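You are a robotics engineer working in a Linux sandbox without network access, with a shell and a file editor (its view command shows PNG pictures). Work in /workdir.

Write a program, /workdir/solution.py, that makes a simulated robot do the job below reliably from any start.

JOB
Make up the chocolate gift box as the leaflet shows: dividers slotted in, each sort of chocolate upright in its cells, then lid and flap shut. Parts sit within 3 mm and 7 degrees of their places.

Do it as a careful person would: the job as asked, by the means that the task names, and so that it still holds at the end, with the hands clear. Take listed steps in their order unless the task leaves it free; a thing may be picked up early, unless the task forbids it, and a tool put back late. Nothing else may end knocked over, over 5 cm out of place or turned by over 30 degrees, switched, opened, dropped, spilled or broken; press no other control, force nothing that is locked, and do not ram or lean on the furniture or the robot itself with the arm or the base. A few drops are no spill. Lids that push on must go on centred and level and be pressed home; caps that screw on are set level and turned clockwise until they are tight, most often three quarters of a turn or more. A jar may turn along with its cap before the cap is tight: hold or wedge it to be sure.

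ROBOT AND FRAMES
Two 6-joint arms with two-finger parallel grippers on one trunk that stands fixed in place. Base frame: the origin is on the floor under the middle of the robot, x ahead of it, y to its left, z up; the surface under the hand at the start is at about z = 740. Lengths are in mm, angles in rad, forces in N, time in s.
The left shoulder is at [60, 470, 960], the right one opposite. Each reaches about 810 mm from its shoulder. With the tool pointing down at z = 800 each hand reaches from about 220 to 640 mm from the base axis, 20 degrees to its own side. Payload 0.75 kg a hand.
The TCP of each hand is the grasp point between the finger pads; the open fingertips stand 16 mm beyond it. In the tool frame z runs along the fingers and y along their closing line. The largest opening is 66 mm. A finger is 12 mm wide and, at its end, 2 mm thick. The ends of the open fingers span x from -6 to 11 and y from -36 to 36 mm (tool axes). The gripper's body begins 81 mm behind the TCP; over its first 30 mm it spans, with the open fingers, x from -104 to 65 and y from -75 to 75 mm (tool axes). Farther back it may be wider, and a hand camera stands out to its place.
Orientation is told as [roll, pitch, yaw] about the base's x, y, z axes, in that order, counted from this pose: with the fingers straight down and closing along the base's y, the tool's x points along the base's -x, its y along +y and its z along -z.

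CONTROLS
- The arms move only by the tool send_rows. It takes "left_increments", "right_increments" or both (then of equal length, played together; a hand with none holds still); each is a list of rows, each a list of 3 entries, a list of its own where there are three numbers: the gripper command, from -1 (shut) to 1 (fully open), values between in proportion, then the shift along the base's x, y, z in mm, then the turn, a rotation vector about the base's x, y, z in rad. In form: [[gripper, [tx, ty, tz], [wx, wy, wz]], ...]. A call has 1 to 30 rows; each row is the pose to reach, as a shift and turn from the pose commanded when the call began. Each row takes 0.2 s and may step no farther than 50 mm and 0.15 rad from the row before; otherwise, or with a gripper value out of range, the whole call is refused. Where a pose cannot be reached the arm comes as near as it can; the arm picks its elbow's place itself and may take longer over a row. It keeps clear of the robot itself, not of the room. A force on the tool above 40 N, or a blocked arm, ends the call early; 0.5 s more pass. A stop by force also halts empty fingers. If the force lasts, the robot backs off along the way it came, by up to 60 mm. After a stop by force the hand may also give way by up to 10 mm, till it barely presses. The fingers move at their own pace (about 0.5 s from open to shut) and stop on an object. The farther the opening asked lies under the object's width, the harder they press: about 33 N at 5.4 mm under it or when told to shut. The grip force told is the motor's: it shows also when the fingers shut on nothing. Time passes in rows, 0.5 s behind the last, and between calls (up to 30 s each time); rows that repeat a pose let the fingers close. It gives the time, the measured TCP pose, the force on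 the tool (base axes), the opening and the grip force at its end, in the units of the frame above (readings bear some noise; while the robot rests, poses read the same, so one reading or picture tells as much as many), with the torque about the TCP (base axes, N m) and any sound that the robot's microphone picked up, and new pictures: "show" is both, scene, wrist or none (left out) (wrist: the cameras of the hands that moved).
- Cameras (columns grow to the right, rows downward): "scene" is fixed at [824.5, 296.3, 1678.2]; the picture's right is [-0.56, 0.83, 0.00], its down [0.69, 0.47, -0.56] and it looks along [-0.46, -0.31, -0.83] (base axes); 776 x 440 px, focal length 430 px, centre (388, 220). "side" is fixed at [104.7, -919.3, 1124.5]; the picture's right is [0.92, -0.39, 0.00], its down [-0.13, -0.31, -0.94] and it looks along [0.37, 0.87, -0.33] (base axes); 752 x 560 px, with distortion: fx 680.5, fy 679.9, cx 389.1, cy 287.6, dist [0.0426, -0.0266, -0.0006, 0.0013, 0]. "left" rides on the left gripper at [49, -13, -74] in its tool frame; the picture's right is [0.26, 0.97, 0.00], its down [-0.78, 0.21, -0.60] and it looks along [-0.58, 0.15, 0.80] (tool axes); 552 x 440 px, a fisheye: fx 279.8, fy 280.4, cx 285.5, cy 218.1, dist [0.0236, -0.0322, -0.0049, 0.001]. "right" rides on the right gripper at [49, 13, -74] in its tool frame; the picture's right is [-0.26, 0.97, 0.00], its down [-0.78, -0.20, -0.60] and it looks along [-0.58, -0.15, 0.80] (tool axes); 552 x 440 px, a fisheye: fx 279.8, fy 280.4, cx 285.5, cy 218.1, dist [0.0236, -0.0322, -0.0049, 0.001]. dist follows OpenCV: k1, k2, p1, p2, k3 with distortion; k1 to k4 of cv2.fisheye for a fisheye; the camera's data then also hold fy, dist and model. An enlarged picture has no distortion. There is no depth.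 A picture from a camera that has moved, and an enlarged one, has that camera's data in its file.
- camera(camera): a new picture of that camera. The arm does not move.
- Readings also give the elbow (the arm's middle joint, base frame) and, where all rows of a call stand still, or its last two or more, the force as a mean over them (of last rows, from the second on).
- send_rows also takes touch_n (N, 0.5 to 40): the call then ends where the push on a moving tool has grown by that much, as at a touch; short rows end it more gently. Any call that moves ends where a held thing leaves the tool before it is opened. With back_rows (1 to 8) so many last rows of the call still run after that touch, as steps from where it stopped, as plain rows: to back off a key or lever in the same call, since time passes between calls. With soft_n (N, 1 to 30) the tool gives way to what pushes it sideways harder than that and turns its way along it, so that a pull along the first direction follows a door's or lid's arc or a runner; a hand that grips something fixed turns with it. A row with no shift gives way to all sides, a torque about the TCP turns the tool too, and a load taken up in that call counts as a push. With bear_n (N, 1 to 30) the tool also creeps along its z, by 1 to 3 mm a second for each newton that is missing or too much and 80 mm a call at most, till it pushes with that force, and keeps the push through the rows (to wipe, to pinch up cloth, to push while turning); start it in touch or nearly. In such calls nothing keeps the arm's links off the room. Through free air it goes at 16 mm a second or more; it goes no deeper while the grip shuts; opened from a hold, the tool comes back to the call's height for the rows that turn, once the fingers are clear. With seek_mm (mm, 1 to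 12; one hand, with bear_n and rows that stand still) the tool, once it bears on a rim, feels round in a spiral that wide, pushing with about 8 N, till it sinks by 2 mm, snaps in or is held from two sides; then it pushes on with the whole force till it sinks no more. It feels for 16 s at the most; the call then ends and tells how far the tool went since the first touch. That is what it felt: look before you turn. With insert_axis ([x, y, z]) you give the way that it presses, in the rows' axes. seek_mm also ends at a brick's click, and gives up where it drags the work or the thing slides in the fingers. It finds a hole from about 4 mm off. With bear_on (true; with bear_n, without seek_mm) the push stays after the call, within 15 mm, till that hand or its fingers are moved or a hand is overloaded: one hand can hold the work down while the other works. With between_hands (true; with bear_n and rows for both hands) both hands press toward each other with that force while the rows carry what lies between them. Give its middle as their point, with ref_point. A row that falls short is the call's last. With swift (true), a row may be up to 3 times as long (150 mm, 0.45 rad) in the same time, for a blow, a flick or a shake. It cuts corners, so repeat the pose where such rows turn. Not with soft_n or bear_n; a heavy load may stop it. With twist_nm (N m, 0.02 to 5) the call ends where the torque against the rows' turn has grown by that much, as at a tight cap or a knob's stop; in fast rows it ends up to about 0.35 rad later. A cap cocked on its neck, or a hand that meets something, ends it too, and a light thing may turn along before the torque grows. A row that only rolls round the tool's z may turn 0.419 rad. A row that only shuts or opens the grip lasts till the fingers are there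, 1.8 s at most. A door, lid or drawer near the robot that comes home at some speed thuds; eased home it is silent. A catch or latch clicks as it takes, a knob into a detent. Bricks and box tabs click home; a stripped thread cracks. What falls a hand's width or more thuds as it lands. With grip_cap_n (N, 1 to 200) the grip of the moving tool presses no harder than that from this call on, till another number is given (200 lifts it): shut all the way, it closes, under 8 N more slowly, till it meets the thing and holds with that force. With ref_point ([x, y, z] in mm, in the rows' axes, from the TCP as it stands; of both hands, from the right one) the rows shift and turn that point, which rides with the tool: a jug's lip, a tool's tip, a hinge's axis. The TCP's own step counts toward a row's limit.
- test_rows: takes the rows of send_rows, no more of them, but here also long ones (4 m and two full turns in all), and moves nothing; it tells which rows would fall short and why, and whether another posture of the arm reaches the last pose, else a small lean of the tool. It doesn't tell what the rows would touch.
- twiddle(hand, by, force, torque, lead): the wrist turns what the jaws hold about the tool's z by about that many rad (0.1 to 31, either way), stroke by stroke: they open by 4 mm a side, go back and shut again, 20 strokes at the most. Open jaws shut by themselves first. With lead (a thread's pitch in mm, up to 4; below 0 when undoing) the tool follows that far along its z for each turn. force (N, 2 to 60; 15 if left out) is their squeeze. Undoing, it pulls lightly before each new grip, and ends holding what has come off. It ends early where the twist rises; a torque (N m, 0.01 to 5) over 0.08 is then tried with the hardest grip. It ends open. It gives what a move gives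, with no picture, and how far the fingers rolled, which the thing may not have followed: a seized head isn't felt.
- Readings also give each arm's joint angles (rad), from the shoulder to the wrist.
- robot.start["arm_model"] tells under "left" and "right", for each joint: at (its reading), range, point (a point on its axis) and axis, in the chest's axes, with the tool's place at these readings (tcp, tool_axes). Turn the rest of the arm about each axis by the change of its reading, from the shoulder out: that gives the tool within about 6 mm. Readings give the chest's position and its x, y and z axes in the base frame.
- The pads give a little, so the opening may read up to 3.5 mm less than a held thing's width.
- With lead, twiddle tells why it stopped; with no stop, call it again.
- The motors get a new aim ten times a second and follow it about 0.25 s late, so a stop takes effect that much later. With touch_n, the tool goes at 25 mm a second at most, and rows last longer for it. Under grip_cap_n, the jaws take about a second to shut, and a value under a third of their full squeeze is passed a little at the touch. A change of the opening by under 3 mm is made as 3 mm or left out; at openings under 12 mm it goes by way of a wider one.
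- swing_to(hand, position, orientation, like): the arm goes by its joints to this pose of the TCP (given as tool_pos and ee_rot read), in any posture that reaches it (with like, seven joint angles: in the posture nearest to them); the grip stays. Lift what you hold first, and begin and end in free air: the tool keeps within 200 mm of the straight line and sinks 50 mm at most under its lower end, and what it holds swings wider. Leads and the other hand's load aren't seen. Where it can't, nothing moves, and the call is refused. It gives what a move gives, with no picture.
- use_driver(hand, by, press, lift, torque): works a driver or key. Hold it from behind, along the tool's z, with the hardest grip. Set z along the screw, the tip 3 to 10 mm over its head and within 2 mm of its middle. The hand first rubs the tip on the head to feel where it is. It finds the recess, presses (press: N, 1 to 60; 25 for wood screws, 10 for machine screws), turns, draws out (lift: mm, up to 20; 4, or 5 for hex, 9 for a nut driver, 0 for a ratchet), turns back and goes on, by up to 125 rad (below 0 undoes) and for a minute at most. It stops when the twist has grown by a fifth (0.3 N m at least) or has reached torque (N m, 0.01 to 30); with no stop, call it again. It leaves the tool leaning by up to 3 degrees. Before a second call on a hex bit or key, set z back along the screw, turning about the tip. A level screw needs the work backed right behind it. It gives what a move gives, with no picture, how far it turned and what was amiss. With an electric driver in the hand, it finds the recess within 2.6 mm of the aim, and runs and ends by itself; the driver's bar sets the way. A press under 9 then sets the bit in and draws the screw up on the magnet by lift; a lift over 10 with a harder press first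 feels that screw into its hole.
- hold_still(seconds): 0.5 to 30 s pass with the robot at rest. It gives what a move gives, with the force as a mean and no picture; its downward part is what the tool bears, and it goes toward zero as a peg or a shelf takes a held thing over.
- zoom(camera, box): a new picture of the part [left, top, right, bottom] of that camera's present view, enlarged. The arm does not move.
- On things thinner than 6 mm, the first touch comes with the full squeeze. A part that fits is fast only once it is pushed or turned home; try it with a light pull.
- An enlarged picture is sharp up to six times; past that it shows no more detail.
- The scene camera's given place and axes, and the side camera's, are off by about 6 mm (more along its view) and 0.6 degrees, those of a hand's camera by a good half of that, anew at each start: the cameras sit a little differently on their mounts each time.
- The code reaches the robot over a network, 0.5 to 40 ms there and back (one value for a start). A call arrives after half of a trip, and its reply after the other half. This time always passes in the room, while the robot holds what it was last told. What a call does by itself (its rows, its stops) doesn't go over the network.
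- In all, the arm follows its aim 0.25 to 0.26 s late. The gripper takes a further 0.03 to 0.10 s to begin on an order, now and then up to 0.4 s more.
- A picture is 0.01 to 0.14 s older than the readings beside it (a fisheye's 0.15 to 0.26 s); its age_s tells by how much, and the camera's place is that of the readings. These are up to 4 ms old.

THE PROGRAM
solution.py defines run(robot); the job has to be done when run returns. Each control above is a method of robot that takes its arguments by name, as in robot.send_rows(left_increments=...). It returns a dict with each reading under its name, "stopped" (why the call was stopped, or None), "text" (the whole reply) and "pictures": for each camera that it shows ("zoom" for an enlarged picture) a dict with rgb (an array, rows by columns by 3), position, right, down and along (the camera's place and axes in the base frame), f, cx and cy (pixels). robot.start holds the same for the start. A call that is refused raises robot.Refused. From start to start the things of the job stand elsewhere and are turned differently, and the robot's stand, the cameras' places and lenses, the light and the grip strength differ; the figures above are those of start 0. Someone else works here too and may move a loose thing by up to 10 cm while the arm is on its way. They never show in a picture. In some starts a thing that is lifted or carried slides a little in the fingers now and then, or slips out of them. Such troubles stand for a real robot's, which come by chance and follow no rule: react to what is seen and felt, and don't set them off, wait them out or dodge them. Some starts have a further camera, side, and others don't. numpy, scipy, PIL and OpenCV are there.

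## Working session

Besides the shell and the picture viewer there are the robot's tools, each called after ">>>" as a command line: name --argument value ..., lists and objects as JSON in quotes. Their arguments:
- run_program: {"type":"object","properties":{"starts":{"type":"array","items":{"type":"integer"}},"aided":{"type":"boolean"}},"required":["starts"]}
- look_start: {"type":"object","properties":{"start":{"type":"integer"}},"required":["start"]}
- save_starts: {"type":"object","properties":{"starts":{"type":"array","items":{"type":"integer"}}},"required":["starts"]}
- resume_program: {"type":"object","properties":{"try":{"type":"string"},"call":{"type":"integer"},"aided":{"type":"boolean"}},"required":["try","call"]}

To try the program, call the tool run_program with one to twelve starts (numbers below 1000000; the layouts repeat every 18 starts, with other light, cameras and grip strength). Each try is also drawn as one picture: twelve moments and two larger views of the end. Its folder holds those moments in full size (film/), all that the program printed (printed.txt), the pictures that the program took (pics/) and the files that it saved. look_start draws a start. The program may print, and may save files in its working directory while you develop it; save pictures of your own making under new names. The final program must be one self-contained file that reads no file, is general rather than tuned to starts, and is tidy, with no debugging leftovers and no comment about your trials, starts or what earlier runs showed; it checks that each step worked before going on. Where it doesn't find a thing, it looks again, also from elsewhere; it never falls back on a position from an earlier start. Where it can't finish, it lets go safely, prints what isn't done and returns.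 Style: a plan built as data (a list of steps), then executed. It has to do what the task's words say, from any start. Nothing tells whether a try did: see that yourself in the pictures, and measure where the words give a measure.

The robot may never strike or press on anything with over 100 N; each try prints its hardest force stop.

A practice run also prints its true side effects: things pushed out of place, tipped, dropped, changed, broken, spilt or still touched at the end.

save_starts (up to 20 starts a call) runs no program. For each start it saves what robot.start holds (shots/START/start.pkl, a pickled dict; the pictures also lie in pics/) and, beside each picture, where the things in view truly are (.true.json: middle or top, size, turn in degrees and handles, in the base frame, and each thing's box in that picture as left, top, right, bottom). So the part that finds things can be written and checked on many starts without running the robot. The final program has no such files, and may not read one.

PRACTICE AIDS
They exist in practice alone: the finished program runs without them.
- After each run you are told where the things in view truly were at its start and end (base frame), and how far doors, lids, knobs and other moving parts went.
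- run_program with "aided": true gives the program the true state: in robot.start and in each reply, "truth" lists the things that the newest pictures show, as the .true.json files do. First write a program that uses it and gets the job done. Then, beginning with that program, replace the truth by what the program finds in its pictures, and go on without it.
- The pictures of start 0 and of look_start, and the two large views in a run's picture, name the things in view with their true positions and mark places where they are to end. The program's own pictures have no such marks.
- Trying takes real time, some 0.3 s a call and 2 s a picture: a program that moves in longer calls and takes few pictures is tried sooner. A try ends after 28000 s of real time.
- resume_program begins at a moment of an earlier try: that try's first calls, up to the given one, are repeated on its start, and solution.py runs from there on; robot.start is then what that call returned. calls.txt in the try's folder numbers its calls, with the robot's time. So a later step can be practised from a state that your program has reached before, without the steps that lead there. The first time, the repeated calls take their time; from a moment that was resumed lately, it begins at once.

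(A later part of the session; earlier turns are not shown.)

```bash
cd /workdir; cat src/h_worker.py src/i_survey.py
```

```text
# ------------------------------------------------------------------ moving and looking

LOOKING_TURNS = np.array([tool_turn(yaw, pitch) for yaw in np.radians(np.arange(0, 360, 15))
                          for pitch in np.arange(-1.0, 1.01, 0.1)])


class Worker:
    """Both hands, and what they know of the table."""

    def __init__(self, robot):
        self.left, self.right = self.hands = Hand(robot, "left"), Hand(robot, "right")
        self.bench = Bench()

    def other(self, hand):
        return self.right if hand is self.left else self.left

    def obstacles(self, hand, without=()):
        other = self.other(hand)
        wide = other.width / 2 + 32
        blocks = [] if "hand" in without else [*BODY_BLOCKS, np.array([[-23, -wide, -80], [21, wide, TIP]])]
        return self.bench.obstacles(without) + [(other.pose, block, False) for block in blocks]

    def rate(self, hand, poses, balls, without=(), least=2.0, ample=12.0):
        """The cost of tool poses: low with room for the joints and the gripper, endless without."""
        cost = np.full(len(poses), np.inf)
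        q = hand.joints_for(poses)
        slack = np.minimum(q - JOINT_LOW, JOINT_HIGH - q)
        able = np.flatnonzero(slack.min(1) > 0)
        if len(able):
            gap = clearance(self.obstacles(hand, without), poses[able], balls)
            tight = np.maximum(1 - slack[able] / [0.2, 0.15, 0.4, 0.2, 0.2, 0.2], 0) ** 2
            cramped = np.maximum((ample - gap) / (ample - least), 0) ** 2
            cost[able] = np.where(gap >= least, 2 * tight.sum(1) + 3 * cramped + 0.1 * abs(q[able, 5]), np.inf)
        return cost

    def raised(self, hand, pose, height):
        """Joints for a pose lifted to a height, and drawn in as far as the arm's reach asks."""
        pose = shifted(pose, UP * max(height - pose[2, 3], 0))
        wrist = pose[:3, 3] - HAND * pose[:3, 2] - hand.shoulder
        excess = max(norm(wrist[:2]) - np.sqrt(575 ** 2 - wrist[2] ** 2), 0)
        return np.clip(hand.joints_for(shifted(pose, -excess * unit(wrist * [1, 1, 0]))), JOINT_LOW, JOINT_HIGH)

    def routes(self, hand, goal):
        """Ways to a goal as joint paths: plain ones first, the shortest ahead, then ones by chance places."""
        def path_through(stops):
            path = [hand.joints]
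            for stop in stops + [hand.joints_for(goal)]:
                a, count = path[-1], int(np.ceil(abs((stop - path[-1]) * [23, 23, 19, 10.5, 10.5, 8.4]).max() - 0.01))
                path += [a + (stop - a) * k / count for k in range(1, count + 1)]

        start, front = hand.pose, frame(tool_turn(-0.7 * hand.side), [270, 230 * hand.side, 0])
        plain = [path_through([])]
        for height in (815, 850, 900, 960, 1010):
            first, middle, last = (self.raised(hand, pose, max(height, 850 * (pose is front))) for pose in (start, front, goal))
            middle[5] = (first[5] + last[5]) / 2
            plain += [path_through([first, last]), path_through([first, middle, last])]
        yield from sorted(plain, key=len)
        chance = np.random.default_rng(0)
        for _ in range(120):
            ends = [shifted(pose, chance.normal([0, 0, 35], [40, 40, 15])) for pose in (start, goal)]
            heights = 0, chance.uniform(820, 1000)
            yield path_through([self.raised(hand, ends[k], heights[level]) for k, level in ((0, 0), (0, 1), (1, 1), (1, 0))])

    def travel(self, hand, goal, without=(), margin=14.0):
        """Takes the first way that keeps clear of everything known, or else the clearest."""
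        obstacles, balls = self.obstacles(hand, without), hand.balls()
        if hand.adrift and clearance(obstacles, hand.pose[None], balls)[0] > 10:
            hand.anchor()
        best, least = None, np.inf
        for tried, path in enumerate(self.routes(hand, goal)):
            if least < 2 or least < 6 and tried > 10:
                break
            fine = np.vstack([path[:1]] + [a + (b - a) * [[1 / 3], [2 / 3], [1]] for a, b in zip(path, path[1:])])
            poses = hand.pose_at(fine)
            gaps = clearance(obstacles, poses, balls)
            run = np.r_[0, np.cumsum(norm(np.diff(poses[:, :3, 3], axis=0), axis=1))]
            short = (np.minimum(margin, np.minimum(gaps[0] + run / 8, gaps[-1] + (run[-1] - run) / 8)) - gaps).max()
            if short < least:
                best, least = path, short
        if least > margin - 4:
            raise Trouble(f"the {hand.name} hand has no clear way")
        if len(best) > 1:
            hand.follow(best[1:])

    def backed_off(self, hand, pose, distance):
        """A pose drawn back along the fingers, or straight up where the arm can't do that."""
        back = pose @ flat(0, 0, -distance)
        return back if hand.slack(back) > -0.02 else hand.pose_at(self.raised(hand, pose, pose[2, 3] + distance))

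    def let_go(self, hand, opening, lift):
        hand.grip(opening, rows=5)
        hand.take(None)
        hand.move(shifted(hand.pose, 14 * UP), shifted(hand.pose, lift * UP), step=8)

    def park(self, hand):
        goal = frame(tool_turn(0.1 * hand.side), [300, 480 * hand.side, 940])
        if norm((hand.pose - goal)[:3, 3]) > 60:
            self.travel(hand, goal)

    def viewpoint(self, hand, point, distance, slant=0.0, azimuth=None, roll=0.0):
        """A tool pose that sees a point past the fingers, as near to the wanted direction as can be."""
        if azimuth is None:
            azimuth = np.arctan2(*(point - hand.shoulder)[1::-1])
        wanted = about(2, azimuth) @ about(1, -slant) @ -UP
        turns = np.tile(LOOKING_TURNS, (3, 1, 1))
        ranges = np.repeat([distance, distance * 1.2, distance * 1.5], len(LOOKING_TURNS))
        sights = turns @ CLEAR_VIEW
        poses = frame(turns, point - sights * ranges[:, None] - turns @ hand.lens[:3, 3])
        cost = (6 * np.arccos(np.clip(sights @ wanted, -1, 1)) + 3 * (ranges / distance - 1)
                + 0.8 * abs(wrap(hand.joints_for(poses)[:, 5] - roll)))
        cost[hand.slack(poses) <= 0] = np.inf
        few = np.argsort(cost)[:150]
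        cost = cost[few] + self.rate(hand, poses[few], hand.balls(), least=12, ample=30)
        if not np.isfinite(cost.min()):
            raise Trouble(f"the {hand.name} hand finds no place to look from")
        return poses[few[cost.argmin()]]

    def look(self, hand, points):
        view = hand.look(points)
        other = self.other(hand)
        for shape in other.shapes():
            middle = shape.mean(0)
            view.hide(carry(inv(view.pose) @ other.pose, shape + 4 * np.sign(shape - middle)))
        return view

    def look_down(self, hand, point, radius, distance, **direction):
        self.travel(hand, self.viewpoint(hand, np.array(point, float), distance, **direction))
        return self.look(hand, point + block_corners(np.array([[-radius, -radius, 0], [radius, radius, 0]])))

    # -------------------------------------------------------------- seeing the box

    def look_at_box(self, hand):
        reach = np.array([[-HALF_X - 14, -HALF_Y - 14, 0], [HALF_X + 14, HALF_Y + 14, RIM + 25]])
        return self.look(hand, carry(self.bench.box, block_corners(reach)))

    def fit_box(self, view, guess, off):
        """The box's pose as this picture shows it, and the share of its edges that agree."""
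        start = inv(view.pose) @ guess
        parts = self.bench.parts()
        view = view.without([carry(guess @ each.pose, each.hull(1.5)) for each in self.bench.packed.values()]
                            + [carry(hand.pose @ hand.hold, hand.held.hull(2))
                               for hand in self.hands if hand.held not in (None, "box")])
        rigid = len(parts) - 2 * (self.bench.lid > 0)

        def place(x):
            box = start @ nudge(x)
            return [box @ pose for _, pose in parts]

        def find(poses, reach):
            return all_edges(view, [(model, pose) for (model, _), pose in zip(parts, poses)], reach, rigid)

        x, _, found = fit(place, find, [off] * 3 + [off / 200] * 3, narrowing(off * view.focal / start[2, 3].clip(80)))
        dbg('      box', [(e.agreeing(p), e.expected) for e, p in zip(found, place(x))], x * [1, 1, 1, 57, 57, 57]) if BOXLOG else 0
        walls = share_agreeing(found[:1], place(x)) if self.bench.lid else 1
        return guess @ nudge(x), min(walls + 0.15, share_agreeing(found, place(x)))

    def search_box(self, view, around, within):
        fits = [self.fit_box(view, guess, 14) for guess in box_guesses(view, around, within)]
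        return next((pose for pose, share in fits if share > 0.6), None)

    def see_box(self, view, off=6.0, guess=None):
        """The box's pose as the arm that took this picture has to aim for it."""
        guess, fits = self.bench.box if guess is None else guess, []
        for x, y, wider in ((0, 0, 1), (7, 7, 1.3), (-7, -7, 1.3), (7, -7, 1.3), (-7, 7, 1.3), (0, 0, 3)):
            fits.append(self.fit_box(view, guess @ flat(x, y, 0), off * wider))
            if fits[-1][1] > 0.8:
                break
        box, share = max(fits, key=lambda each: each[1])
        if share < 0.6:
            raise Trouble("the box isn't where it was")
        self.bench.box = levelled(box)
        return box

    def find_box(self):
        for hand, point in ((self.left, (420, 80)), (self.right, (400, 0)), (self.left, (330, 200)),
                            (self.right, (350, -150)), (self.left, (520, 150))):
            self.park(self.other(hand))
            view = self.look_down(hand, (*point, TABLE), 280, 320, slant=0.25)
            box = self.search_box(view, point, 200)
            if box is not None:
                self.bench.box = levelled(box)
                return
        raise Trouble("the box is nowhere to be seen")

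    # -------------------------------------------------------------- calibration

    def measure_fingers(self):
        for hand in self.hands:
            hand.anchor()
        for hand in self.hands:
            for x in (380, 450, 320):
                self.travel(hand, frame(tool_turn(0, -0.1), [x, 380 * hand.side, 980]))
                try:
                    hand.find_lens()
                    break
                except Trouble as trouble:
                    print(trouble)
            else:
                raise Trouble(f"the {hand.name} camera's place can't be measured")

    def calibrate(self):
        """Finds each joint's offset from views of the box in several postures."""
        sightings = []
        for hand in self.hands:
            self.park(self.other(hand))
            for slant, roll, distance in ((0.3, 0, 300), (0.1, 1.5, 240), (0.8, 0, 280), (0.2, -1.5, 240)):
                self.travel(hand, self.viewpoint(hand, self.bench.box[:3, 3], distance, slant, roll=roll))
                view = self.look(hand, self.bench.box[:3, 3] + block_corners(np.outer([-1, 1], [150, 150, 0])))
                if roll == 0 and slant < 0.5:
                    hand.find_tint(view)
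                box, share = self.fit_box(view, self.bench.box, 14)
                box = box if share > 0.6 else self.search_box(view, self.bench.box[:3, 3], 110)
                if box is not None:
                    sightings.append((hand, hand.joints, inv(hand.pose) @ box))
                    misses = self.fit_joints(sightings)
        if min(sum(seen is hand for seen, _, _ in sightings) for hand in self.hands) < 2 or misses.max() > 6:
            raise Trouble("the views of the box don't agree")

    def fit_joints(self, sightings):
        def misses(x):
            box = inv(flat(x[0], x[1], TABLE, x[2]))
            bias = dict(zip(self.hands, x[3:].reshape(2, 6)))
            return np.array([six_of(box @ forward(hand.shoulder, joints + bias[hand]) @ seen) / ([1.5] * 3 + [0.008] * 3)
                             for hand, joints, seen in sightings])

        start = np.r_[self.bench.box[:2, 3], yaw_of(self.bench.box), self.left.bias, self.right.bias]
        x = least_squares(lambda x: np.r_[misses(x).ravel(), x[3:] / 0.025], start, x_scale="jac").x
        self.bench.box = flat(x[0], x[1], TABLE, x[2])
        self.left.bias, self.right.bias = x[3:].reshape(2, 6)
        return abs(misses(x))


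# ------------------------------------------------------------------ surveying the table

# Where to look: hand, point of the table, slant from straight down, and bearing of the sight.
SURVEY = [("right", 560, -130, 0.6, 0), ("right", 560, -370, 0.55, 0), ("right", 330, -370, 0.3, 0),
          ("right", 330, -130, 0.25, 0), ("right", 330, -90, 0.75, 1.2), ("left", 330, 370, 0.5, np.pi),
          ("left", 440, 370, 0.6, 0), ("left", 580, 330, 0.7, 0), ("left", 540, 130, 0.6, 0),
          ("left", 320, 160, 0.3, 0), ("left", 330, -250, 0.8, -1.3)]
RAIL = solid([[[-60, -7, 0], [60, 7, 5.5]]], [PLAIN], [])


def patches(views, test, height, cell=2.0):
    """The connected patches of a level plane, as arrays of points, where the best view of them passes a test."""
    x, y = np.meshgrid(np.arange(205, 800, cell), np.arange(-640, 680, cell))
    points = np.stack([x, y, np.full_like(x, height)], -1)
    marked, nearest = np.zeros(x.shape, bool), np.full(x.shape, 560.0)
    for view in views:
        seen = carry(inv(view.pose), points.reshape(-1, 3)).reshape(points.shape)
        pixels, far = view.pixel(seen), norm(seen, axis=-1) ** 1.5 / np.sqrt(view.pose[2, 3] - height)
        better = view.clear(pixels) & (seen[..., 2] > 50) & (far < nearest)
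        marked[better], nearest[better] = sample(test(view).astype(np.float32), pixels)[better] > 0.5, far[better]
    marked = ndimage.binary_opening(marked)
    labels, count = ndimage.label(ndimage.binary_dilation(marked, iterations=2))
    return [points[marked & (labels == label)] for label in range(1, count + 1)]


def rectangle(points, side, cell=2.0):
    """The pose and half sizes of the rectangle whose sides run along so much of a patch, or None."""
    def profiles(yaw):
        local = (points - points.mean(0)) @ about(2, yaw)
        return [np.histogram(local[:, axis], bins)[0] * cell / 2 for axis in (0, 1)]

    bins = np.arange(-400, 401, 2 * cell)
    yaw = max(np.radians(np.arange(0.5, 90, 1.0)),
              key=lambda yaw: sum(((profile[2:] - profile[:-2]) ** 2).sum() for profile in profiles(yaw)))
    filled = [np.flatnonzero(profile > side) for profile in profiles(yaw)]
    if min(map(len, filled)) == 0:
        return None
    low, high = np.transpose([bins[[where[0], where[-1] + 1]] for where in filled])
    return flat(*points.mean(0), yaw) @ flat(*(low + high) / 2, 0), (high - low) / 2


def find_boards(views):
    def is_wood(view):
        return (view.yellow > np.maximum(0.16, view.ruddy + 0.04)) & (abs(view.ruddy - 0.25) < 0.15) & (view.light > 0.45)

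    wood = [patch for patch in patches(views, is_wood, BOARD_TOP) if len(patch) > 120]
    halves = [[patch for patch in wood if side * (patch[:, 1].mean() - 100) > 0 and patch[:, 0].min() < 700]
              for side in (-1, 1)]
    boards = [rectangle(np.vstack(half), 90) for half in halves if half]
    return [board for board in boards if board is not None]


def fit_divider(view, divider, off):
    """A standing divider's pose as this picture shows it, and the share of its edges that agree."""
    start = inv(view.pose) @ divider.pose
    x, _, found = fit(lambda x: [start @ nudge(x)],
                      lambda poses, reach: [solid_edges(view, DIVIDERS[divider.kind], poses[0], reach, [(RAIL, poses[0])])],
                      [off, off, off, 0.02, 0.03, off / 120], narrowing(off * view.focal / start[2, 3].clip(80)))
    return divider.pose @ nudge(x), share_agreeing(found, [start @ nudge(x)])


def find_dividers(bench, view):
    """Standing dividers whose gold faces this picture shows."""
    dividers = []
    for patch in patches([view], lambda view: (view.yellow > 0.95) & (view.ruddy < 0.36), BOARD_TOP + 12):
        middle, sizes, angle = cv2.minAreaRect(patch[:, :2].astype(np.float32))
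        kind = min(DIVIDER_HALF, key=lambda kind: abs(2 * DIVIDER_HALF[kind] - max(sizes)))
        guess = flat(*middle, bench.supports(patch.mean(0))[0], np.radians(angle + 90 * (sizes[1] > sizes[0])))
        ends = carry(guess, [[side * (max(sizes) / 2 + 8), 0, 16] for side in (-1, 1)])
        if abs(2 * DIVIDER_HALF[kind] - max(sizes)) < 18 and len(patch) > 100 and view.clear(view.spot(ends)).all():
            pose, share = fit_divider(view, Divider(kind, guess), 6)
            if share > 0.45:
                dividers.append(Divider(kind, pose))
    return dividers


def find_chocolates(bench, views):
    """Loose chocolates, the surest first."""
    sightings = []
    for view in views:
        evidence = colour_evidence(view)
        for mark in chocolate_marks(view, evidence):
            places = [np.r_[view.ground(view.spot(mark), top + 14)[:2], top] for top in bench.supports(mark, 6)]
            score, each = match_chocolate(view, evidence, rest_guesses(places), 12)[0]
            sight = each.middle - view.pose[:3, 3]
            whole = view.clear(view.spot(carry(each.pose, each.hull()))).mean()
            around = sample(view.light, view.spot(lathed((25, 0)) + places[0]))
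            if score > 0.2 and whole > 0.6 and np.median(around) > 0.45 and unit(sight)[2] < -0.5 and each.middle[0] > 200:
                share = fit_chocolate(view, each, [3, 3, 3, 0.03, 0.03, 0.2])[1]
                sureness = min(score, 0.6) * share * whole * 0.1 ** bench.misses_near(each.middle)
                if share > max(0.55, 1 - score):
                    sightings.append((sureness * sight[2] ** 2 / norm(sight) ** 3, view, each))
    found = []
    for _, view, each in sorted(sightings, key=lambda sighting: -sighting[0]):
        if all(norm((each.middle - other.middle)[:2]) > (20 if view is seen_in else 26) for seen_in, other in found):
            found.append((view, each))
    return [each for _, each in found]


def survey(work, attempt=0):
    """Looks over the table, and notes the boards, the dividers and the chocolates that are still loose.

    Each further attempt looks from other places.
    """
    bench, views, dividers = work.bench, [], []
    dx, dy = 35 * min(attempt, 1) * about(2, 2.4 * attempt)[:2, 0]
    for name, x, y, slant, azimuth in SURVEY:
        hand = getattr(work, name)
        work.park(work.other(hand))
        hand.opening = OPEN
        view = work.look_down(hand, (x + dx, y + dy, TABLE), 180, 330, slant=slant, azimuth=azimuth + dy / 100)
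        view.hide(carry(inv(view.pose) @ bench.box, block_corners(np.array([[-93, -73, 0], [93, 73, RIM]]))))
        views.append(view)
    bench.boards = bench.boards or find_boards(views)
    for view in views:
        dividers += [new for new in find_dividers(bench, view)
                     if all(norm(new.pose[:2, 3] - old.pose[:2, 3]) > 22 for old in dividers)]
    bench.dividers = dividers
    bench.chocolates = find_chocolates(bench, views)[:len(CELLS) - len(bench.packed)]
```

```bash
cd /workdir; cat src/j_box.py src/k_div.py
```

```text
# ------------------------------------------------------------------ drawing the box near

def grip_pose(tips, yaw, lean=0.0):
    """The tool pose with its fingertips at a point."""
    return frame(tool_turn(yaw, lean), tips) @ flat(0, 0, -TIP)


BOX_BALLS = np.vstack([balls_along([loop(HALF_X - 5, HALF_Y - 5, 5)] + [[[-80, y, 5], [80, y, 5]] for y in (-32, 0, 32)], 5, 18),
                       balls_along([carry(lid_pose(LID_OPEN), loop(HALF_X, HALF_Y + 15, 0) - np.array([0, 15, 0]))], 5, 35)])
WALL_GRIPS = [grip_pose(tips, yaw + flip, lean)
              for tips, yaw in (([-83.7, 3, 20], np.pi / 2), ([83.7, 3, 20], np.pi / 2), ([12, -63.5, 20], 0))
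              for flip in (0, np.pi) for lean in (0, -0.3, 0.3)]


def place_costs(work, places):
    """How badly each place suits the box: both arms have to reach it, with the lid far off and room before the flap."""
    def beyond(hand, points, reach):
        return np.maximum(norm(carry(places, points)[..., :2] - hand.shoulder[:2], axis=-1).max(1) - reach, 0)

    corners = carry(places, loop(HALF_X, HALF_Y, 0))[..., 0].min(1)
    front = carry(places, [[0, -HALF_Y, 0]])[:, 0, 0] - 150 * np.maximum(places[:, 0, 1] - 0.7, 0)
    gap = clearance(work.bench.obstacles(["box"]), places, BOX_BALLS, table=0, foot=0)
    cost = ((beyond(work.right, [place for _, place in CELLS], 560) / 35) ** 2
            + (beyond(work.left, [pose[:3, 3] for _, pose in SLOTS], 550) / 20) ** 2
            + (wrap(np.arctan2(places[:, 1, 0], places[:, 0, 0]) + 0.85) / 0.4) ** 2
            + (np.maximum(275 - front, 0) / 12) ** 2 + 4 * (np.maximum(35 - gap, 0) / 25) ** 2)
    return np.where((gap > 9) & (corners > 222), cost, np.inf)


def box_path(work, hand, grip, goal):
    """Poses of the box on a clear way to the goal, for one grip; or None."""
    start = work.bench.box
    obstacles = work.obstacles(hand, ["box"])
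    balls = np.vstack([BOX_BALLS, np.c_[carry(grip, BODY[:, :3]), BODY[:, 3]]])
    foot = carry(start, loop(HALF_X, HALF_Y, 0))[:, 0].max() + 25
    least = wrap(yaw_of(goal) - yaw_of(start))
    for swing, lift, lag in product((least, least - 2 * np.pi * np.sign(least)), (22, 38, 52), (1, 2, 0.5)):
        steps = np.linspace(0, 1, int(max(abs(swing) / 0.06, norm(goal[:2, 3] - start[:2, 3]) / 9, 1)) + 2)
        places = start[:3, 3] + np.outer(steps ** max(1 / lag, 1), goal[:3, 3] - start[:3, 3]) + lift * UP
        path = frame(about(2, yaw_of(start) + swing * steps ** max(lag, 1)), places)
        if hand.slack(path @ grip).min() > 0 and abs(np.diff(hand.joints_for(path @ grip), axis=0)).max() < 0.6:
            gaps = clearance(obstacles, path[::2], balls, foot=foot)
            if (gaps > np.minimum(gaps[0] + 40 * steps[::2], 16) - 1).all():
                return path
    return None


def plan_carry(work):
    """The hand, grip and way that take the box to the best place within reach; None if it stands well."""
    start = work.bench.box
    places = np.array([flat(x, y, TABLE, yaw) for x in range(320, 441, 12) for y in range(-40, 161, 12)
                       for yaw in np.radians([*range(-80, -15, 10), *range(0, 280, 40)])])
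    costs = place_costs(work, places)
    present = place_costs(work, start[None])[0]
    if present < costs.min() + 1.5:
        return None
    grips = [(work.rate(hand, (start @ grip)[None], hand.balls(26), ["walls", "hand"], least=5)[0]
              + 3 * abs(grip[1, 3] < -40) + 10 * (1 + grip[2, 2]), hand, grip) for hand in work.hands for grip in WALL_GRIPS]
    options = []
    for cost, hand, grip in grips:
        if np.isfinite(cost):
            total = cost + np.where((hand.slack(places @ grip) > 0.04) & (costs < present - 1), 3 * costs, np.inf)
            options += [(total[k], hand, grip, places[k]) for k in np.argsort(total)[:12] if np.isfinite(total[k])]
    for _, hand, grip, goal in sorted(options, key=lambda option: option[0])[:80]:
        path = box_path(work, hand, grip, goal)
        if path is not None:
            return hand, grip, path
    if present > 12:
        raise Trouble("the box can't be brought within reach of both arms")
    return None


def carry_box(work, hand, grip, path):
    bench = work.bench
    work.park(work.other(hand))
    hand.grip(26)
    work.travel(hand, shifted(bench.box @ grip, 42 * UP))
    planned = bench.box
    box = work.see_box(work.look_at_box(hand))
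    if norm(six_of(inv(planned) @ box) / [1, 1, 2, 1, 1, 0.01]) > 20:
        return
    hand.settle(shifted(box @ grip, 24 * UP), across=1.5, along=3, angle=0.03)
    hand.settle(box @ grip, across=1.5, along=1.5, angle=0.03, tries=3)
    hand.grip(0, cap=14, rows=7)
    hand.take("box", inv(grip))
    if not 4 < hand.width < 10:
        work.let_go(hand, 26, 42)
        raise Trouble("the fingers missed the box's wall")
    rise = (box[2, 3] - TABLE) * UP
    hand.move(*shifted(path @ grip, rise), step=16, learn=False)
    bench.box = levelled(path[-1])
    hand.settle(shifted(bench.box @ grip, rise), across=2, along=1.5, angle=0.03, tries=3)
    work.let_go(hand, 22, 42)
    work.see_box(work.look_at_box(hand))


def draw_box_near(work):
    for _ in range(5):
        for hand in work.hands:
            work.park(hand)
        plan = plan_carry(work)
        if plan is None:
            return
        carry_box(work, *plan)
    raise Trouble("the box doesn't come to stand where both arms reach it")


# ------------------------------------------------------------------ dividers

DIVIDER_GRIP = 12.5         # the fingertips' height over a divider's lower edge


def divider_balls(kind):
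    half = DIVIDER_HALF[kind] - 3
    return balls_along([[[-half, 0, z], [half, 0, z]] for z in (3, 19)], 3, 14)


def choose_divider_grip(work, hand, slot):
    """The divider and the grip on it that suit both the place where it stands and its slot."""
    kind, place = SLOTS[slot]
    grips = np.array([grip_pose([0, 0, DIVIDER_GRIP + 4 * abs(lean)], yaw, lean)
                      for yaw in (0, np.pi) for lean in (0, -0.15, 0.15, -0.3, 0.3, -0.45, 0.45)])
    balls = hand.balls(10)
    leaning = 6 * np.arccos(-grips[:, 2, 2])
    setting = np.min([work.rate(hand, work.bench.box @ place @ flat(0, 0, 0, flip) @ grips, balls, ["hand"], ample=8)
                      for flip in (0, np.pi)], 0)
    options = [(cost + norm(each.pose[:2, 3] - hand.shoulder[:2]) / 200, each, grip)
               for each in work.bench.dividers if each.kind == kind
               for cost, grip in zip(leaning + setting + work.rate(hand, each.pose @ grips, balls, [each], ample=8), grips)]
    cost, divider, grip = min(options, key=lambda option: option[0], default=(np.inf, None, None))
    if not np.isfinite(cost):
        raise Trouble(f"no {kind} divider is within reach")
    return divider, grip


def pick_divider(work, hand, slot):
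    divider, grip = choose_divider_grip(work, hand, slot)
    hand.opening = 18
    aside = unit((hand.shoulder - divider.pose[:3, 3]) @ divider.pose[:3, 1] * divider.pose[:3, 1])
    work.travel(hand, shifted(divider.pose @ grip, 62 * UP + 68 * aside))
    half = DIVIDER_HALF[divider.kind] + 15
    view = work.look(hand, carry(divider.pose, block_corners(np.array([[-half, -25, 0], [half, 25, 25]]))))
    pose, share = fit_divider(view, divider, 9)
    if share < 0.5:
        raise Trouble(f"the {divider.kind} divider isn't where it was")
    hand.move(shifted(pose @ grip, 30 * UP))
    hand.settle(shifted(pose @ grip, 16 * UP), across=1.5, along=3, tries=3)
    hand.settle(pose @ grip, angle=0.02)
    hand.grip(0, cap=20, rows=6)
    work.bench.dividers.remove(divider)
    hand.take(divider, inv(grip), divider_balls(divider.kind))
    if hand.width > 6:
        work.let_go(hand, 18, 36)
        raise Trouble("the fingers closed on something thicker than a divider")
    hand.move(shifted(hand.pose, 14 * UP), step=7, learn=False)
    hand.move(shifted(hand.pose, 30 * UP))


def fit_held_divider(work, hand, views, boxes, hold, off):
    """Fits the box in both pictures and the divider's pose in the hand: (boxes, hold, share of agreeing edges)."""
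    models, poses = zip((DIVIDERS[hand.held.kind], None), *work.bench.parts())
    rigid = len(models) - 2

    def place(x):
        seen = [box @ nudge(six) for box, six in zip(boxes, x.reshape(3, 6))]
        held = inv(seen[1]) @ hand.pose @ hold @ nudge(x[12:])
        first, second = [[inv(view.pose) @ box @ pose for pose in (held, *poses[1:])] for view, box in zip(views, seen)]
        return first[:rigid] + second[:rigid] + [first, second]

    def find(placed, reach):
        return [edges for view, scene in zip(views, placed[-2:])
                for edges in all_edges(view, list(zip(models, scene)), reach, rigid)]

    spread = np.r_[[1, 1, 1, 0.005, 0.005, 0.005], off * np.array([0.7, 0.7, 0.5, 0.002, 0.002, 0.003]),
                   off * np.array([1, 0.15, 1, 0.002, 0.01, 0.003])]
    x, _, found = fit(place, find, spread, narrowing(5 * off))
    return ([box @ nudge(six) for box, six in zip(boxes, x.reshape(3, 6))], hold @ nudge(x[12:]),
            share_agreeing(found[::rigid], place(x)[::rigid]))


def see_held_divider(work, hand, boxes, far=False):
    """Looks with both cameras and corrects the divider's pose in the hand.

    Takes and returns the box's pose as the watching and the holding arm see it. From close by the
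    holding hand sees little of the box, so that pose is only refined.
    """
    if hand.width < 0.6:
        raise Trouble("the divider is not in the hand")
    views = [work.look_at_box(each) for each in (work.other(hand), hand)]
    boxes = [work.see_box(views[0], guess=boxes[0]), work.see_box(views[1], guess=boxes[1]) if far else boxes[1]]
    fits = []
    for off, swing in [(2, 0), (6, 0), (6, 0.15), (6, -0.15), (6, 0.35), (6, -0.35)][far:]:
        fits.append(fit_held_divider(work, hand, views, boxes, nudge([0, 0, TIP, 0, swing, 0]) @ shifted(hand.hold, -TIP * UP), off))
        if fits[-1][2] > 0.75:
            break
    boxes, hold, share = max(fits, key=lambda each: each[2])
    dbg("   share", round(share, 2), len(fits))
    if share < 0.55:
        raise Trouble("the divider isn't in the hand as it should be")
    hand.hold, work.bench.box = hold, levelled(boxes[1])
    return boxes


def divider_miss(kind, place, pose):
    """How far a divider is from a place (lengthwise, sideways, and in twist at its ends), and its higher end's height."""
    near, far = carry(inv(place) @ pose, [[side * DIVIDER_HALF[kind], 0, 0] for side in (-1, 1)])
    return np.r_[(near + far)[:2], far[1] - near[1]] / 2, max(near[2], far[2])


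def watch_box(work, hand):
    """Puts a hand's camera where it sees into the box from a front corner; returns the box's pose in that view."""
    box = work.bench.box
    hand.grip(OPEN)
    work.travel(hand, work.viewpoint(hand, box[:3, 3] + 25 * UP, 250, slant=0.95, azimuth=yaw_of(box) + 2.25))
    watched, work.bench.box = work.see_box(work.look_at_box(hand)), box
    return watched


def insert_divider(work, hand, slot, watched):
    """Lowers a divider past the rim, into its slots and home. Where it is caught, it is aimed anew from above."""
    kind, place = SLOTS[slot]
    places = np.array([place, place @ flat(0, 0, 0, np.pi)])
    place = places[work.rate(hand, work.bench.box @ places @ inv(hand.hold), hand.balls()[:-len(hand.held_balls)],
                             least=-2, ample=8).argmin()]

    def goal(lift, lengthwise=0.0, sideways=0.0, twist=0.0):
        return boxes[1] @ place @ flat(lengthwise, sideways, lift, twist / DIVIDER_HALF[kind]) @ inv(hand.hold)

    boxes, drift, pushes = [watched, work.bench.box], np.zeros(3), 0
    work.travel(hand, goal(52))
    for look in range(18):
        boxes = see_held_divider(work, hand, boxes, far=look == 0)
        miss, height = divider_miss(kind, boxes[1] @ place, hand.pose @ hand.hold)
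        dbg("   miss", np.r_[miss, height], six_of(hand.hold @ frame(tool_turn(0)))*[1,1,1,57,57,57], hand.width)
        hover, below = (35, 25.5) if height > 29 else (25.5, 14)
        if pushes and height < 0.9 + 0.5 * pushes:
            return work.let_go(hand, 12, 45)
        if pushes == 3:
            break
        if height < 19.5:
            pushes += 1
            lifts = np.linspace(height - 1, -2 * pushes, 12)
            hand.move(*(goal(lift, 0, 0.5 * np.sin(k * np.pi / 2)) for k, lift in enumerate(lifts)), learn=False)
        elif height > hover + 7:
            hand.settle(goal(hover), angle=0.012)
        elif height < hover - 2.5:
            drift += 0.5 * np.clip(miss, -2.5, 2.5)
            hand.move(goal(hover + 4))
            hand.settle(goal(hover), angle=0.012)
        else:
            hand.settle(goal(hover), across=0.7, angle=0.012, tries=5)
            hand.move(goal(below, *-drift), step=4, learn=False)
    raise Trouble("the divider doesn't go home in its slots")


def seat_divider(work, slot):
    hand = work.left
    watched = watch_box(work, work.right)
    if hand.held is None:
        pick_divider(work, hand, slot)
    insert_divider(work, hand, slot, watched)
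    work.bench.seated.append(slot)
```

```bash
cd /workdir; cat src/l_pack.py
```

```text
# ------------------------------------------------------------------ packing chocolates
# A chocolate is gripped across its axis. Its lean is the angle, about the closing line, from the
# fingers' line to its axis: zero when gripped from straight above its top. One that lies or stands
# on its head is gripped with the hand leaning one way and set down with it leaning the other way.

BEARING = 13.5              # where along the tool the pads bear on a chocolate
LEANS = np.radians(np.arange(-180, 180, 7.5))
SPINS = np.radians(np.arange(0, 360, 15))
SPUN = frame(about(2, SPINS))
DROPS = (2, 3.5, 5, 6.5, 8)  # how far over a cell's floor the fingers may let go, for want of room to open in it
OFF_CENTRE = 2.1            # how far from its cell's middle a chocolate may be seen to stand
STEP_COST = 7.0             # what one more grip is worth, against cramped poses


def chocolate_hold(lean, shallower=0.0):
    """The pose in the tool of a chocolate that is gripped with this lean."""
    rotation = about(1, np.pi - np.asarray(lean))
    height = np.interp(np.abs(lean), [0.4, 1.0, 2.0], [19.0, 17.0, 12.5])
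    return frame(rotation, (BEARING + shallower) * UP - height[..., None] * rotation[..., 2])


def gripper_balls(opening):
    """The gripper, with a margin round its body."""
    return np.vstack([finger_balls(opening), BODY + [0, 0, 0, 3]])


def lean_of(hold):
    return np.arctan2(hold[0, 2], -hold[2, 2])


def free_cell(bench, chocolate):
    """A cell for this sort that holds no other chocolate, or None."""
    others = [carry(inv(bench.box), each.middle) for each in bench.chocolates if each is not chocolate]
    return next((cell for cell, (sort, place) in enumerate(CELLS) if sort == chocolate.sort and cell not in bench.packed
                 and all(abs(other - place)[:2].max() > 25 for other in others)), None)


def free_spots(work, hand, chocolate=None):
    """A few roomy places where this hand can set a chocolate down and grip it anew."""
    bench = work.bench
    supports = [(x, y, bench.supports([x, y, TABLE], 28)) for x, y in product(range(280, 521, 20), range(-420, 421, 20))]
    spots = np.array([[x, y, tops[0]] for x, y, tops in supports if tops in ([TABLE], [BOARD_TOP])])
    standing = [(pose, block, is_round) for pose, block, is_round in bench.obstacles([chocolate]) if block[1, 2] > 0]
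    room = distances(standing, spots + 15 * UP, 90.0)
    room = np.minimum(room, 30 + distances(bench.obstacles([chocolate]), spots + 14 * UP, 90.0) + 60 * (spots[:, 2] > TABLE))
    cost = (((norm(spots[:, :2] - hand.shoulder[:2], axis=1) - 400) / 70) ** 2 + ((spots[:, 0] - 400) / 80) ** 2
            + 0.004 * (90 - room) ** 2)
    chosen = []
    for spot in spots[np.argsort(cost)]:
        if len(chosen) < 3 and all(norm(spot - other) > 55 for other in chosen):
            chosen.append(spot)
    return chosen


def ways_down(work, hand, chocolate, hold, spots):
    """The cheapest way to set down a chocolate that is held so: (cost, its pose there, its cell or None)."""
    lean, cell = lean_of(hold), free_cell(work.bench, chocolate)
    balls, without, ways = gripper_balls(30), [chocolate, "hand"], [(np.inf, None, None)]

    def consider(cost, poses, cell=None, **margins):
        cost = cost + work.rate(hand, poses @ inv(hold), balls, without, **margins)
        ways.append((cost.min(), poses[cost.argmin()], cell))

    if abs(lean) < 0.55 and cell is not None:
        seen_end_on = 2.5 * np.exp(-((lean - 0.48) / 0.2) ** 2)
        drops = np.repeat(DROPS, len(SPINS))
        poses = shifted(np.tile(work.bench.box @ flat(*CELLS[cell][1]) @ SPUN, (len(DROPS), 1, 1)), np.outer(drops, UP))
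        consider(4 * lean ** 2 + seen_end_on + 0.3 * drops, poses, cell, least=0.6, ample=3)
    for spot in spots:
        for tilt, steps in ((0, 1), (np.pi / 2, 2)):
            for short in (0, 0.2, 0.35):
                pitch = abs(lean) - tilt - short
                if abs(pitch) < 0.95 and (short == 0 or pitch > 0.45):
                    rotation = about(1, -np.sign(lean) * (tilt + short)) @ turn_onto(
                        about(1, lean - np.pi) @ hold[:3, 2], UP) @ about(1, lean - np.pi) @ hold[:3, :3]
                    lowest = (chocolate.hull(0) @ rotation.T)[:, 2].min()
                    poses = flat(*spot) @ SPUN @ frame(rotation, -10 * rotation[:, 2] * [1, 1, 0] - lowest * UP)
                    cost = STEP_COST * steps + 15 * short ** 2 + 2 * pitch ** 2
                    if tilt:
                        cost = cost + next_grip_cost(work, hand, chocolate, spot, poses[:, :3, 2], balls)
                    consider(cost, poses, least=2, ample=10)
    return min(ways, key=lambda way: way[0])


def lying_turn(axis):
    """The rotation of a lying chocolate whose y axis is level."""
    return about(2, np.arctan2(axis[..., 1], axis[..., 0])) @ about(1, np.pi / 2)


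def next_grip_cost(work, hand, chocolate, spot, axes, balls):
    """For each direction in which a chocolate could lie on a spot, the cost of the grip that rights it."""
    turns = lying_turn(axes)
    poses = frame(turns, spot + RADIUS * UP - 12 * turns[..., 2])
    return np.min([work.rate(hand, poses @ flat(0, 0, 0, spin) @ inv(chocolate_hold(lean)), balls, [chocolate, "hand"], ample=6)
                   for spin in (0, np.pi) for lean in (-0.85, 0.85)], 0)


def plan_grip(work, chocolate, hands):
    """The cheapest grip on a chocolate, its way down counted in: (cost, hand, tool pose, hold, opening)."""
    pose = chocolate.pose
    if abs(chocolate.axis[2]) < 0.7:
        across = unit(np.cross(UP, chocolate.axis))
        pose = frame(np.stack([np.cross(across, chocolate.axis), across, chocolate.axis], 1), pose[:3, 3])
    best = (np.inf,) + (None,) * 4
    for hand in hands:
        spots, onward = free_spots(work, hand, chocolate), {}
        for opening, shallower, least, penalty in ((44, 0, 2.5, 0), (35, 0, 1, 3), (31, 1.5, 0, 8)):
            if best[0] < penalty + STEP_COST * round(np.arccos(np.clip(chocolate.axis[2], -1, 1)) / (np.pi / 2)) + 2:
                break
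            holds = chocolate_hold(LEANS, shallower)
            tools = (pose @ SPUN)[None] @ inv(holds)[:, None]
            fair = (tools[..., 2, 2] < -0.52) & (abs(tools[..., 2, 1]) < 0.55)
            cost = np.full(fair.shape, np.inf)
            cost[fair] = (work.rate(hand, tools[fair], gripper_balls(opening), [chocolate, "hand"], least, least + 6)
                          + penalty + 8 * tools[fair][:, 2, 1] ** 2 + 3 * (1 + tools[fair][:, 2, 2])
                          + 0.3 * np.arccos(np.clip(((tools[fair][:, :3, :3] * hand.pose[:3, :3]).sum((1, 2)) - 1) / 2, -1, 1)))
            for k in np.flatnonzero(cost.min(1) < best[0]):
                if k not in onward:
                    onward[k] = ways_down(work, hand, chocolate, holds[k], spots)[0]
                if cost[k].min() + onward[k] < best[0]:
                    best = cost[k].min() + onward[k], hand, tools[k, cost[k].argmin()], holds[k], opening
    return best


def see_chocolate(work, hand, chocolate):
    """Looks at a loose chocolate and corrects what is known of it; returns how much higher this arm sees it."""
    view = work.look(hand, chocolate.middle + block_corners(np.outer([-1, 1], [38, 38, 12])))
    view = view.without(work.bench.covers(work.bench.box, view.pose[:3, 3], chocolate.middle))
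    tops = work.bench.supports(chocolate.middle, 12)
    found = identify(view, [np.r_[chocolate.middle[:2], top] for top in tops], 16)
    if found is None:
        raise Trouble(f"the {chocolate.sort} chocolate isn't where it was")
    if found.axis[2] > 0.7 and all(cell in work.bench.packed for cell, (sort, _) in enumerate(CELLS) if sort == found.sort):
        raise Trouble(f"there seems to be one {found.sort} chocolate too many")
    lowest = carry(found.pose, found.hull(0))[:, 2].min()
    rise = min((lowest - top for top in tops), key=abs) * UP
    chocolate.sort, chocolate.pose = found.sort, shifted(found.pose, -rise)
    return rise


def see_held_chocolate(hand, view):
    """Corrects the chocolate's pose in the hand."""
    if hand.width < 18:
        raise Trouble("the chocolate is not in the hand")
    fits = []
    for swing in (0, 0.35, -0.35, 0.8, -0.8):
        hold = nudge([0, 0, BEARING, 0, swing, 0]) @ shifted(hand.hold, -BEARING * UP)
        fits.append(fit_chocolate(view, Chocolate(hand.held.sort, hand.pose @ hold), [3, 0.7, 2.5, 0.01, 0.07, 0.01],
                                  hand.pose[:3, :3]))
        if fits[-1][1] > 0.8:
            break
    found, share = max(fits, key=lambda each: each[1])
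    if share < 0.45:
        raise Trouble("the chocolate isn't in the hand as it should be")
    dbg("   hold", (inv(hand.pose) @ found.pose)[:3, 3] - hand.hold[:3, 3], np.degrees([lean_of(hand.hold), lean_of(inv(hand.pose) @ found.pose)]), round(share, 2), len(fits))
    hand.hold = inv(hand.pose) @ found.pose


def pick_chocolate(work, chocolate):
    """Picks a chocolate up; returns the hand and how much higher it sees things there."""
    hands = work.hands if chocolate.middle[1] > -150 else [work.right]
    cost, hand, tool, hold, opening = plan_grip(work, chocolate, hands)
    for _ in range(4):
        if hand is None:
            raise Trouble(f"no hand can grip the {chocolate.sort} chocolate")
        work.park(work.other(hand))
        hand.opening = 52
        work.travel(hand, work.backed_off(hand, tool, 42))
        rise, hover = see_chocolate(work, hand, chocolate), hand.pose
        cost, hand, tool, hold, opening = plan_grip(work, chocolate, [hand])
        dbg("   see", chocolate.sort, chocolate.middle, chocolate.axis, rise[2], round(cost, 1), hand and (hand.name, np.degrees(lean_of(hold)).round(), opening))
        if hand is not None and norm(turn_of(tool[:3, :3] @ hover[:3, :3].T)) < 0.3:
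            break
    else:
        raise Trouble("the looks at a chocolate don't agree")
    tool = shifted(tool, rise)
    hand.opening = opening
    hand.settle(work.backed_off(hand, tool, 20), across=2.5, along=4, tries=2)
    hand.settle(tool, along=1)
    hand.grip(0, cap=5, rows=9)
    work.bench.chocolates.remove(chocolate)
    hand.take(chocolate, hold, np.array([[0, 0, 12.5, 16.0]]))
    hand.move(shifted(hand.pose, 28 * UP), step=8)
    see_held_chocolate(hand, work.look(hand, carry(hand.pose @ hold, chocolate.hull(10))))
    return hand, rise


def set_on_spot(work, hand, pose, rise):
    chocolate, tool = hand.held, shifted(pose @ inv(hand.hold), rise)
    work.travel(hand, shifted(tool, 22 * UP))
    hand.settle(shifted(tool, 0.5 * UP), across=3, along=1.2, angle=0.05, tries=3)
    hand.grip(hand.width + 14, rows=5)
    hand.take(None)
    posture = np.eye(3) if pose[2, 2] > 0.7 else lying_turn(pose[:3, 2])
    place = carry(pose, 10 * UP)
    chocolate.pose = resting(chocolate.sort, posture, np.r_[place[:2], work.bench.supports(place)[0]])
    work.bench.chocolates.insert(0, chocolate)
    hand.move(work.backed_off(hand, hand.pose, 30))


def release_in_cell(work, hand):
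    """Opens the fingers a little and lifts them. If they wedge between the dividers, they try higher up."""
    for _ in range(3):
        width = hand.width
        hand.grip(width + 3.6, rows=6)
        if hand.width > width + 2.6:
            break
        hand.grip(width - 2, rows=6)
        hand.settle(shifted(hand.pose, 3 * UP), along=1)
    hand.take(None)
    hand.move(shifted(hand.pose, 12 * UP), step=6)
    hand.opening = 50
    hand.move(shifted(hand.pose, 34 * UP))


def set_in_cell(work, hand, pose):
    """Sets the held chocolate into a cell, unless it turns out to have moved in the fingers."""
    place, box, planned = inv(work.bench.box) @ pose, work.bench.box, hand.hold

    def goal(lift):
        return box @ shifted(place, lift * UP) @ inv(hand.hold)

    work.travel(hand, goal(38))
    for _ in range(3):
        view = work.look_at_box(hand)
        box = work.see_box(view)
        see_held_chocolate(hand, view)
        if norm(six_of(inv(planned) @ hand.hold) * [1, 1, 1, 10, 10, 0]) > 2.5:
            return
        far = hand.error(goal(38))[0]
        hand.settle(goal(30), across=2, along=3, tries=3)
        if far < 14:
            break
    hand.move(goal(3), step=8)
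    hand.settle(goal(0), across=0.7, along=1, tries=10)
    dbg("   cell", six_of(inv(box @ levelled(place, FLOOR)) @ hand.pose @ hand.hold) * [1, 1, 1, 57, 57, 57], hand.width, 'yaw', round(np.degrees(yaw_of(place))))
    release_in_cell(work, hand)


def see_in_cell(work, view, box, sort, cell):
    """How far a chocolate of this sort stands from the middle of a cell; None if it isn't seen upright there."""
    place = CELLS[cell][1]
    guess = Chocolate(sort, box @ flat(*place))
    view = view.without(work.bench.covers(box, view.pose[:3, 3], guess.middle))
    score, guess = match_chocolate(view, colour_evidence(view), [guess], 6)[0]
    found, share = fit_chocolate(view, guess, [3, 3, 0.1, 0.002, 0.002, 0.001], box[:3, :3], above=CUP_TOP + 1)
    offset = carry(inv(box), found.pose[:3, 3])[:2] - place[:2]
    dbg("   placed", cell, sort, offset, round(share, 2), round(score, 2), truth_near(work.left, found.middle))
    return offset if share > 0.55 and abs(offset).max() < 7 else None


def check_cell(work, hand, sort, cell):
    view = work.look_at_box(hand)
    wanted = Chocolate(sort, work.bench.box @ flat(*CELLS[cell][1]))
    box = work.see_box(view.without([carry(wanted.pose, wanted.hull(4))]))
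    return see_in_cell(work, view, box, sort, cell)


def pinch_to_middle(work, cell, offset, hands):
    """Shuts the fingertips on a chocolate's shoulders, round the middle of its cell; returns the hand."""
    bench, options = work.bench, []
    for hand, spin in product(hands, SPINS):
        along, across = about(2, -spin)[:2, :2] @ offset
        opening = round(2 * (RADIUS + abs(across)) + 1.5)
        grips = np.array([grip_pose(CELLS[cell][1] + 20.3 * UP, spin, lean) for lean in (0, -0.15, 0.15, -0.3, 0.3)])
        cost = work.rate(hand, bench.box @ grips, gripper_balls(opening), [bench.packed[cell], "hand"], least=0, ample=2)
        options.append((cost.min() + 2 * along ** 2 + 0.3 * hands.index(hand), hand, grips[cost.argmin()], opening))
    cost, hand, grip, opening = min(options, key=lambda option: option[0])
    if not np.isfinite(cost):
        raise Trouble("the fingers have no room to centre a chocolate")
    work.park(work.other(hand))
    hand.opening = opening
    work.travel(hand, shifted(bench.box @ grip, 34 * UP))
    goal = work.see_box(work.look_at_box(hand)) @ grip
    hand.settle(shifted(goal, 9 * UP), across=0.8, along=2)
    hand.settle(goal, across=0.7, along=0.8, tries=7)
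    hand.grip(2 * RADIUS - 3, cap=5, rows=7)
    release_in_cell(work, hand)
    return hand


def settle_cell(work, hand, sort, cell, offset):
    """Notes a chocolate as packed, and centres it where it stands too far out."""
    bench = work.bench
    for attempt in range(5):
        if offset is None:
            bench.packed.pop(cell, None)
            raise Trouble(f"the {sort} chocolate doesn't stand in its cell")
        bench.packed[cell] = Chocolate(sort, flat(*CELLS[cell][1] + np.r_[offset, 0]))
        if norm(offset) < OFF_CENTRE + 0.1 * attempt:
            return
        hand = pinch_to_middle(work, cell, offset, [hand, work.other(hand)])
        offset = check_cell(work, hand, sort, cell)
    raise Trouble(f"the {sort} chocolate can't be centred")


def pack_chocolate(work, count):
    """Handles chocolates, strays in the box and then the easiest first, until so many are packed."""
    bench = work.bench
    for _ in range(7):
        if len(bench.packed) >= count:
            return
        if not bench.chocolates:
            raise Trouble("no loose chocolate is in sight")
        chocolate = min(bench.chocolates, key=lambda each: 3 * bench.misses_near(each.middle) - round(each.axis[2])
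                        + norm(each.middle - bench.box[:3, 3]) / 1000 - 4 * bench.in_box(each.middle))
        bench.misses.append(chocolate.middle)
        hand, rise = pick_chocolate(work, chocolate)
        bench.misses.pop()
        for _ in range(4):
            cost, pose, cell = ways_down(work, hand, chocolate, hand.hold, free_spots(work, hand, chocolate))
            if pose is None:
                raise Trouble("there is no place to set the chocolate down")
            if cell is None:
                set_on_spot(work, hand, pose, rise)
            else:
                set_in_cell(work, hand, pose)
            if hand.held is None:
                break
        else:
            raise Trouble("the chocolate keeps sliding in the fingers")
        if cell is not None:
            settle_cell(work, hand, chocolate.sort, cell, check_cell(work, hand, chocolate.sort, cell))
    raise Trouble("a chocolate doesn't come to stand in its cell")
```

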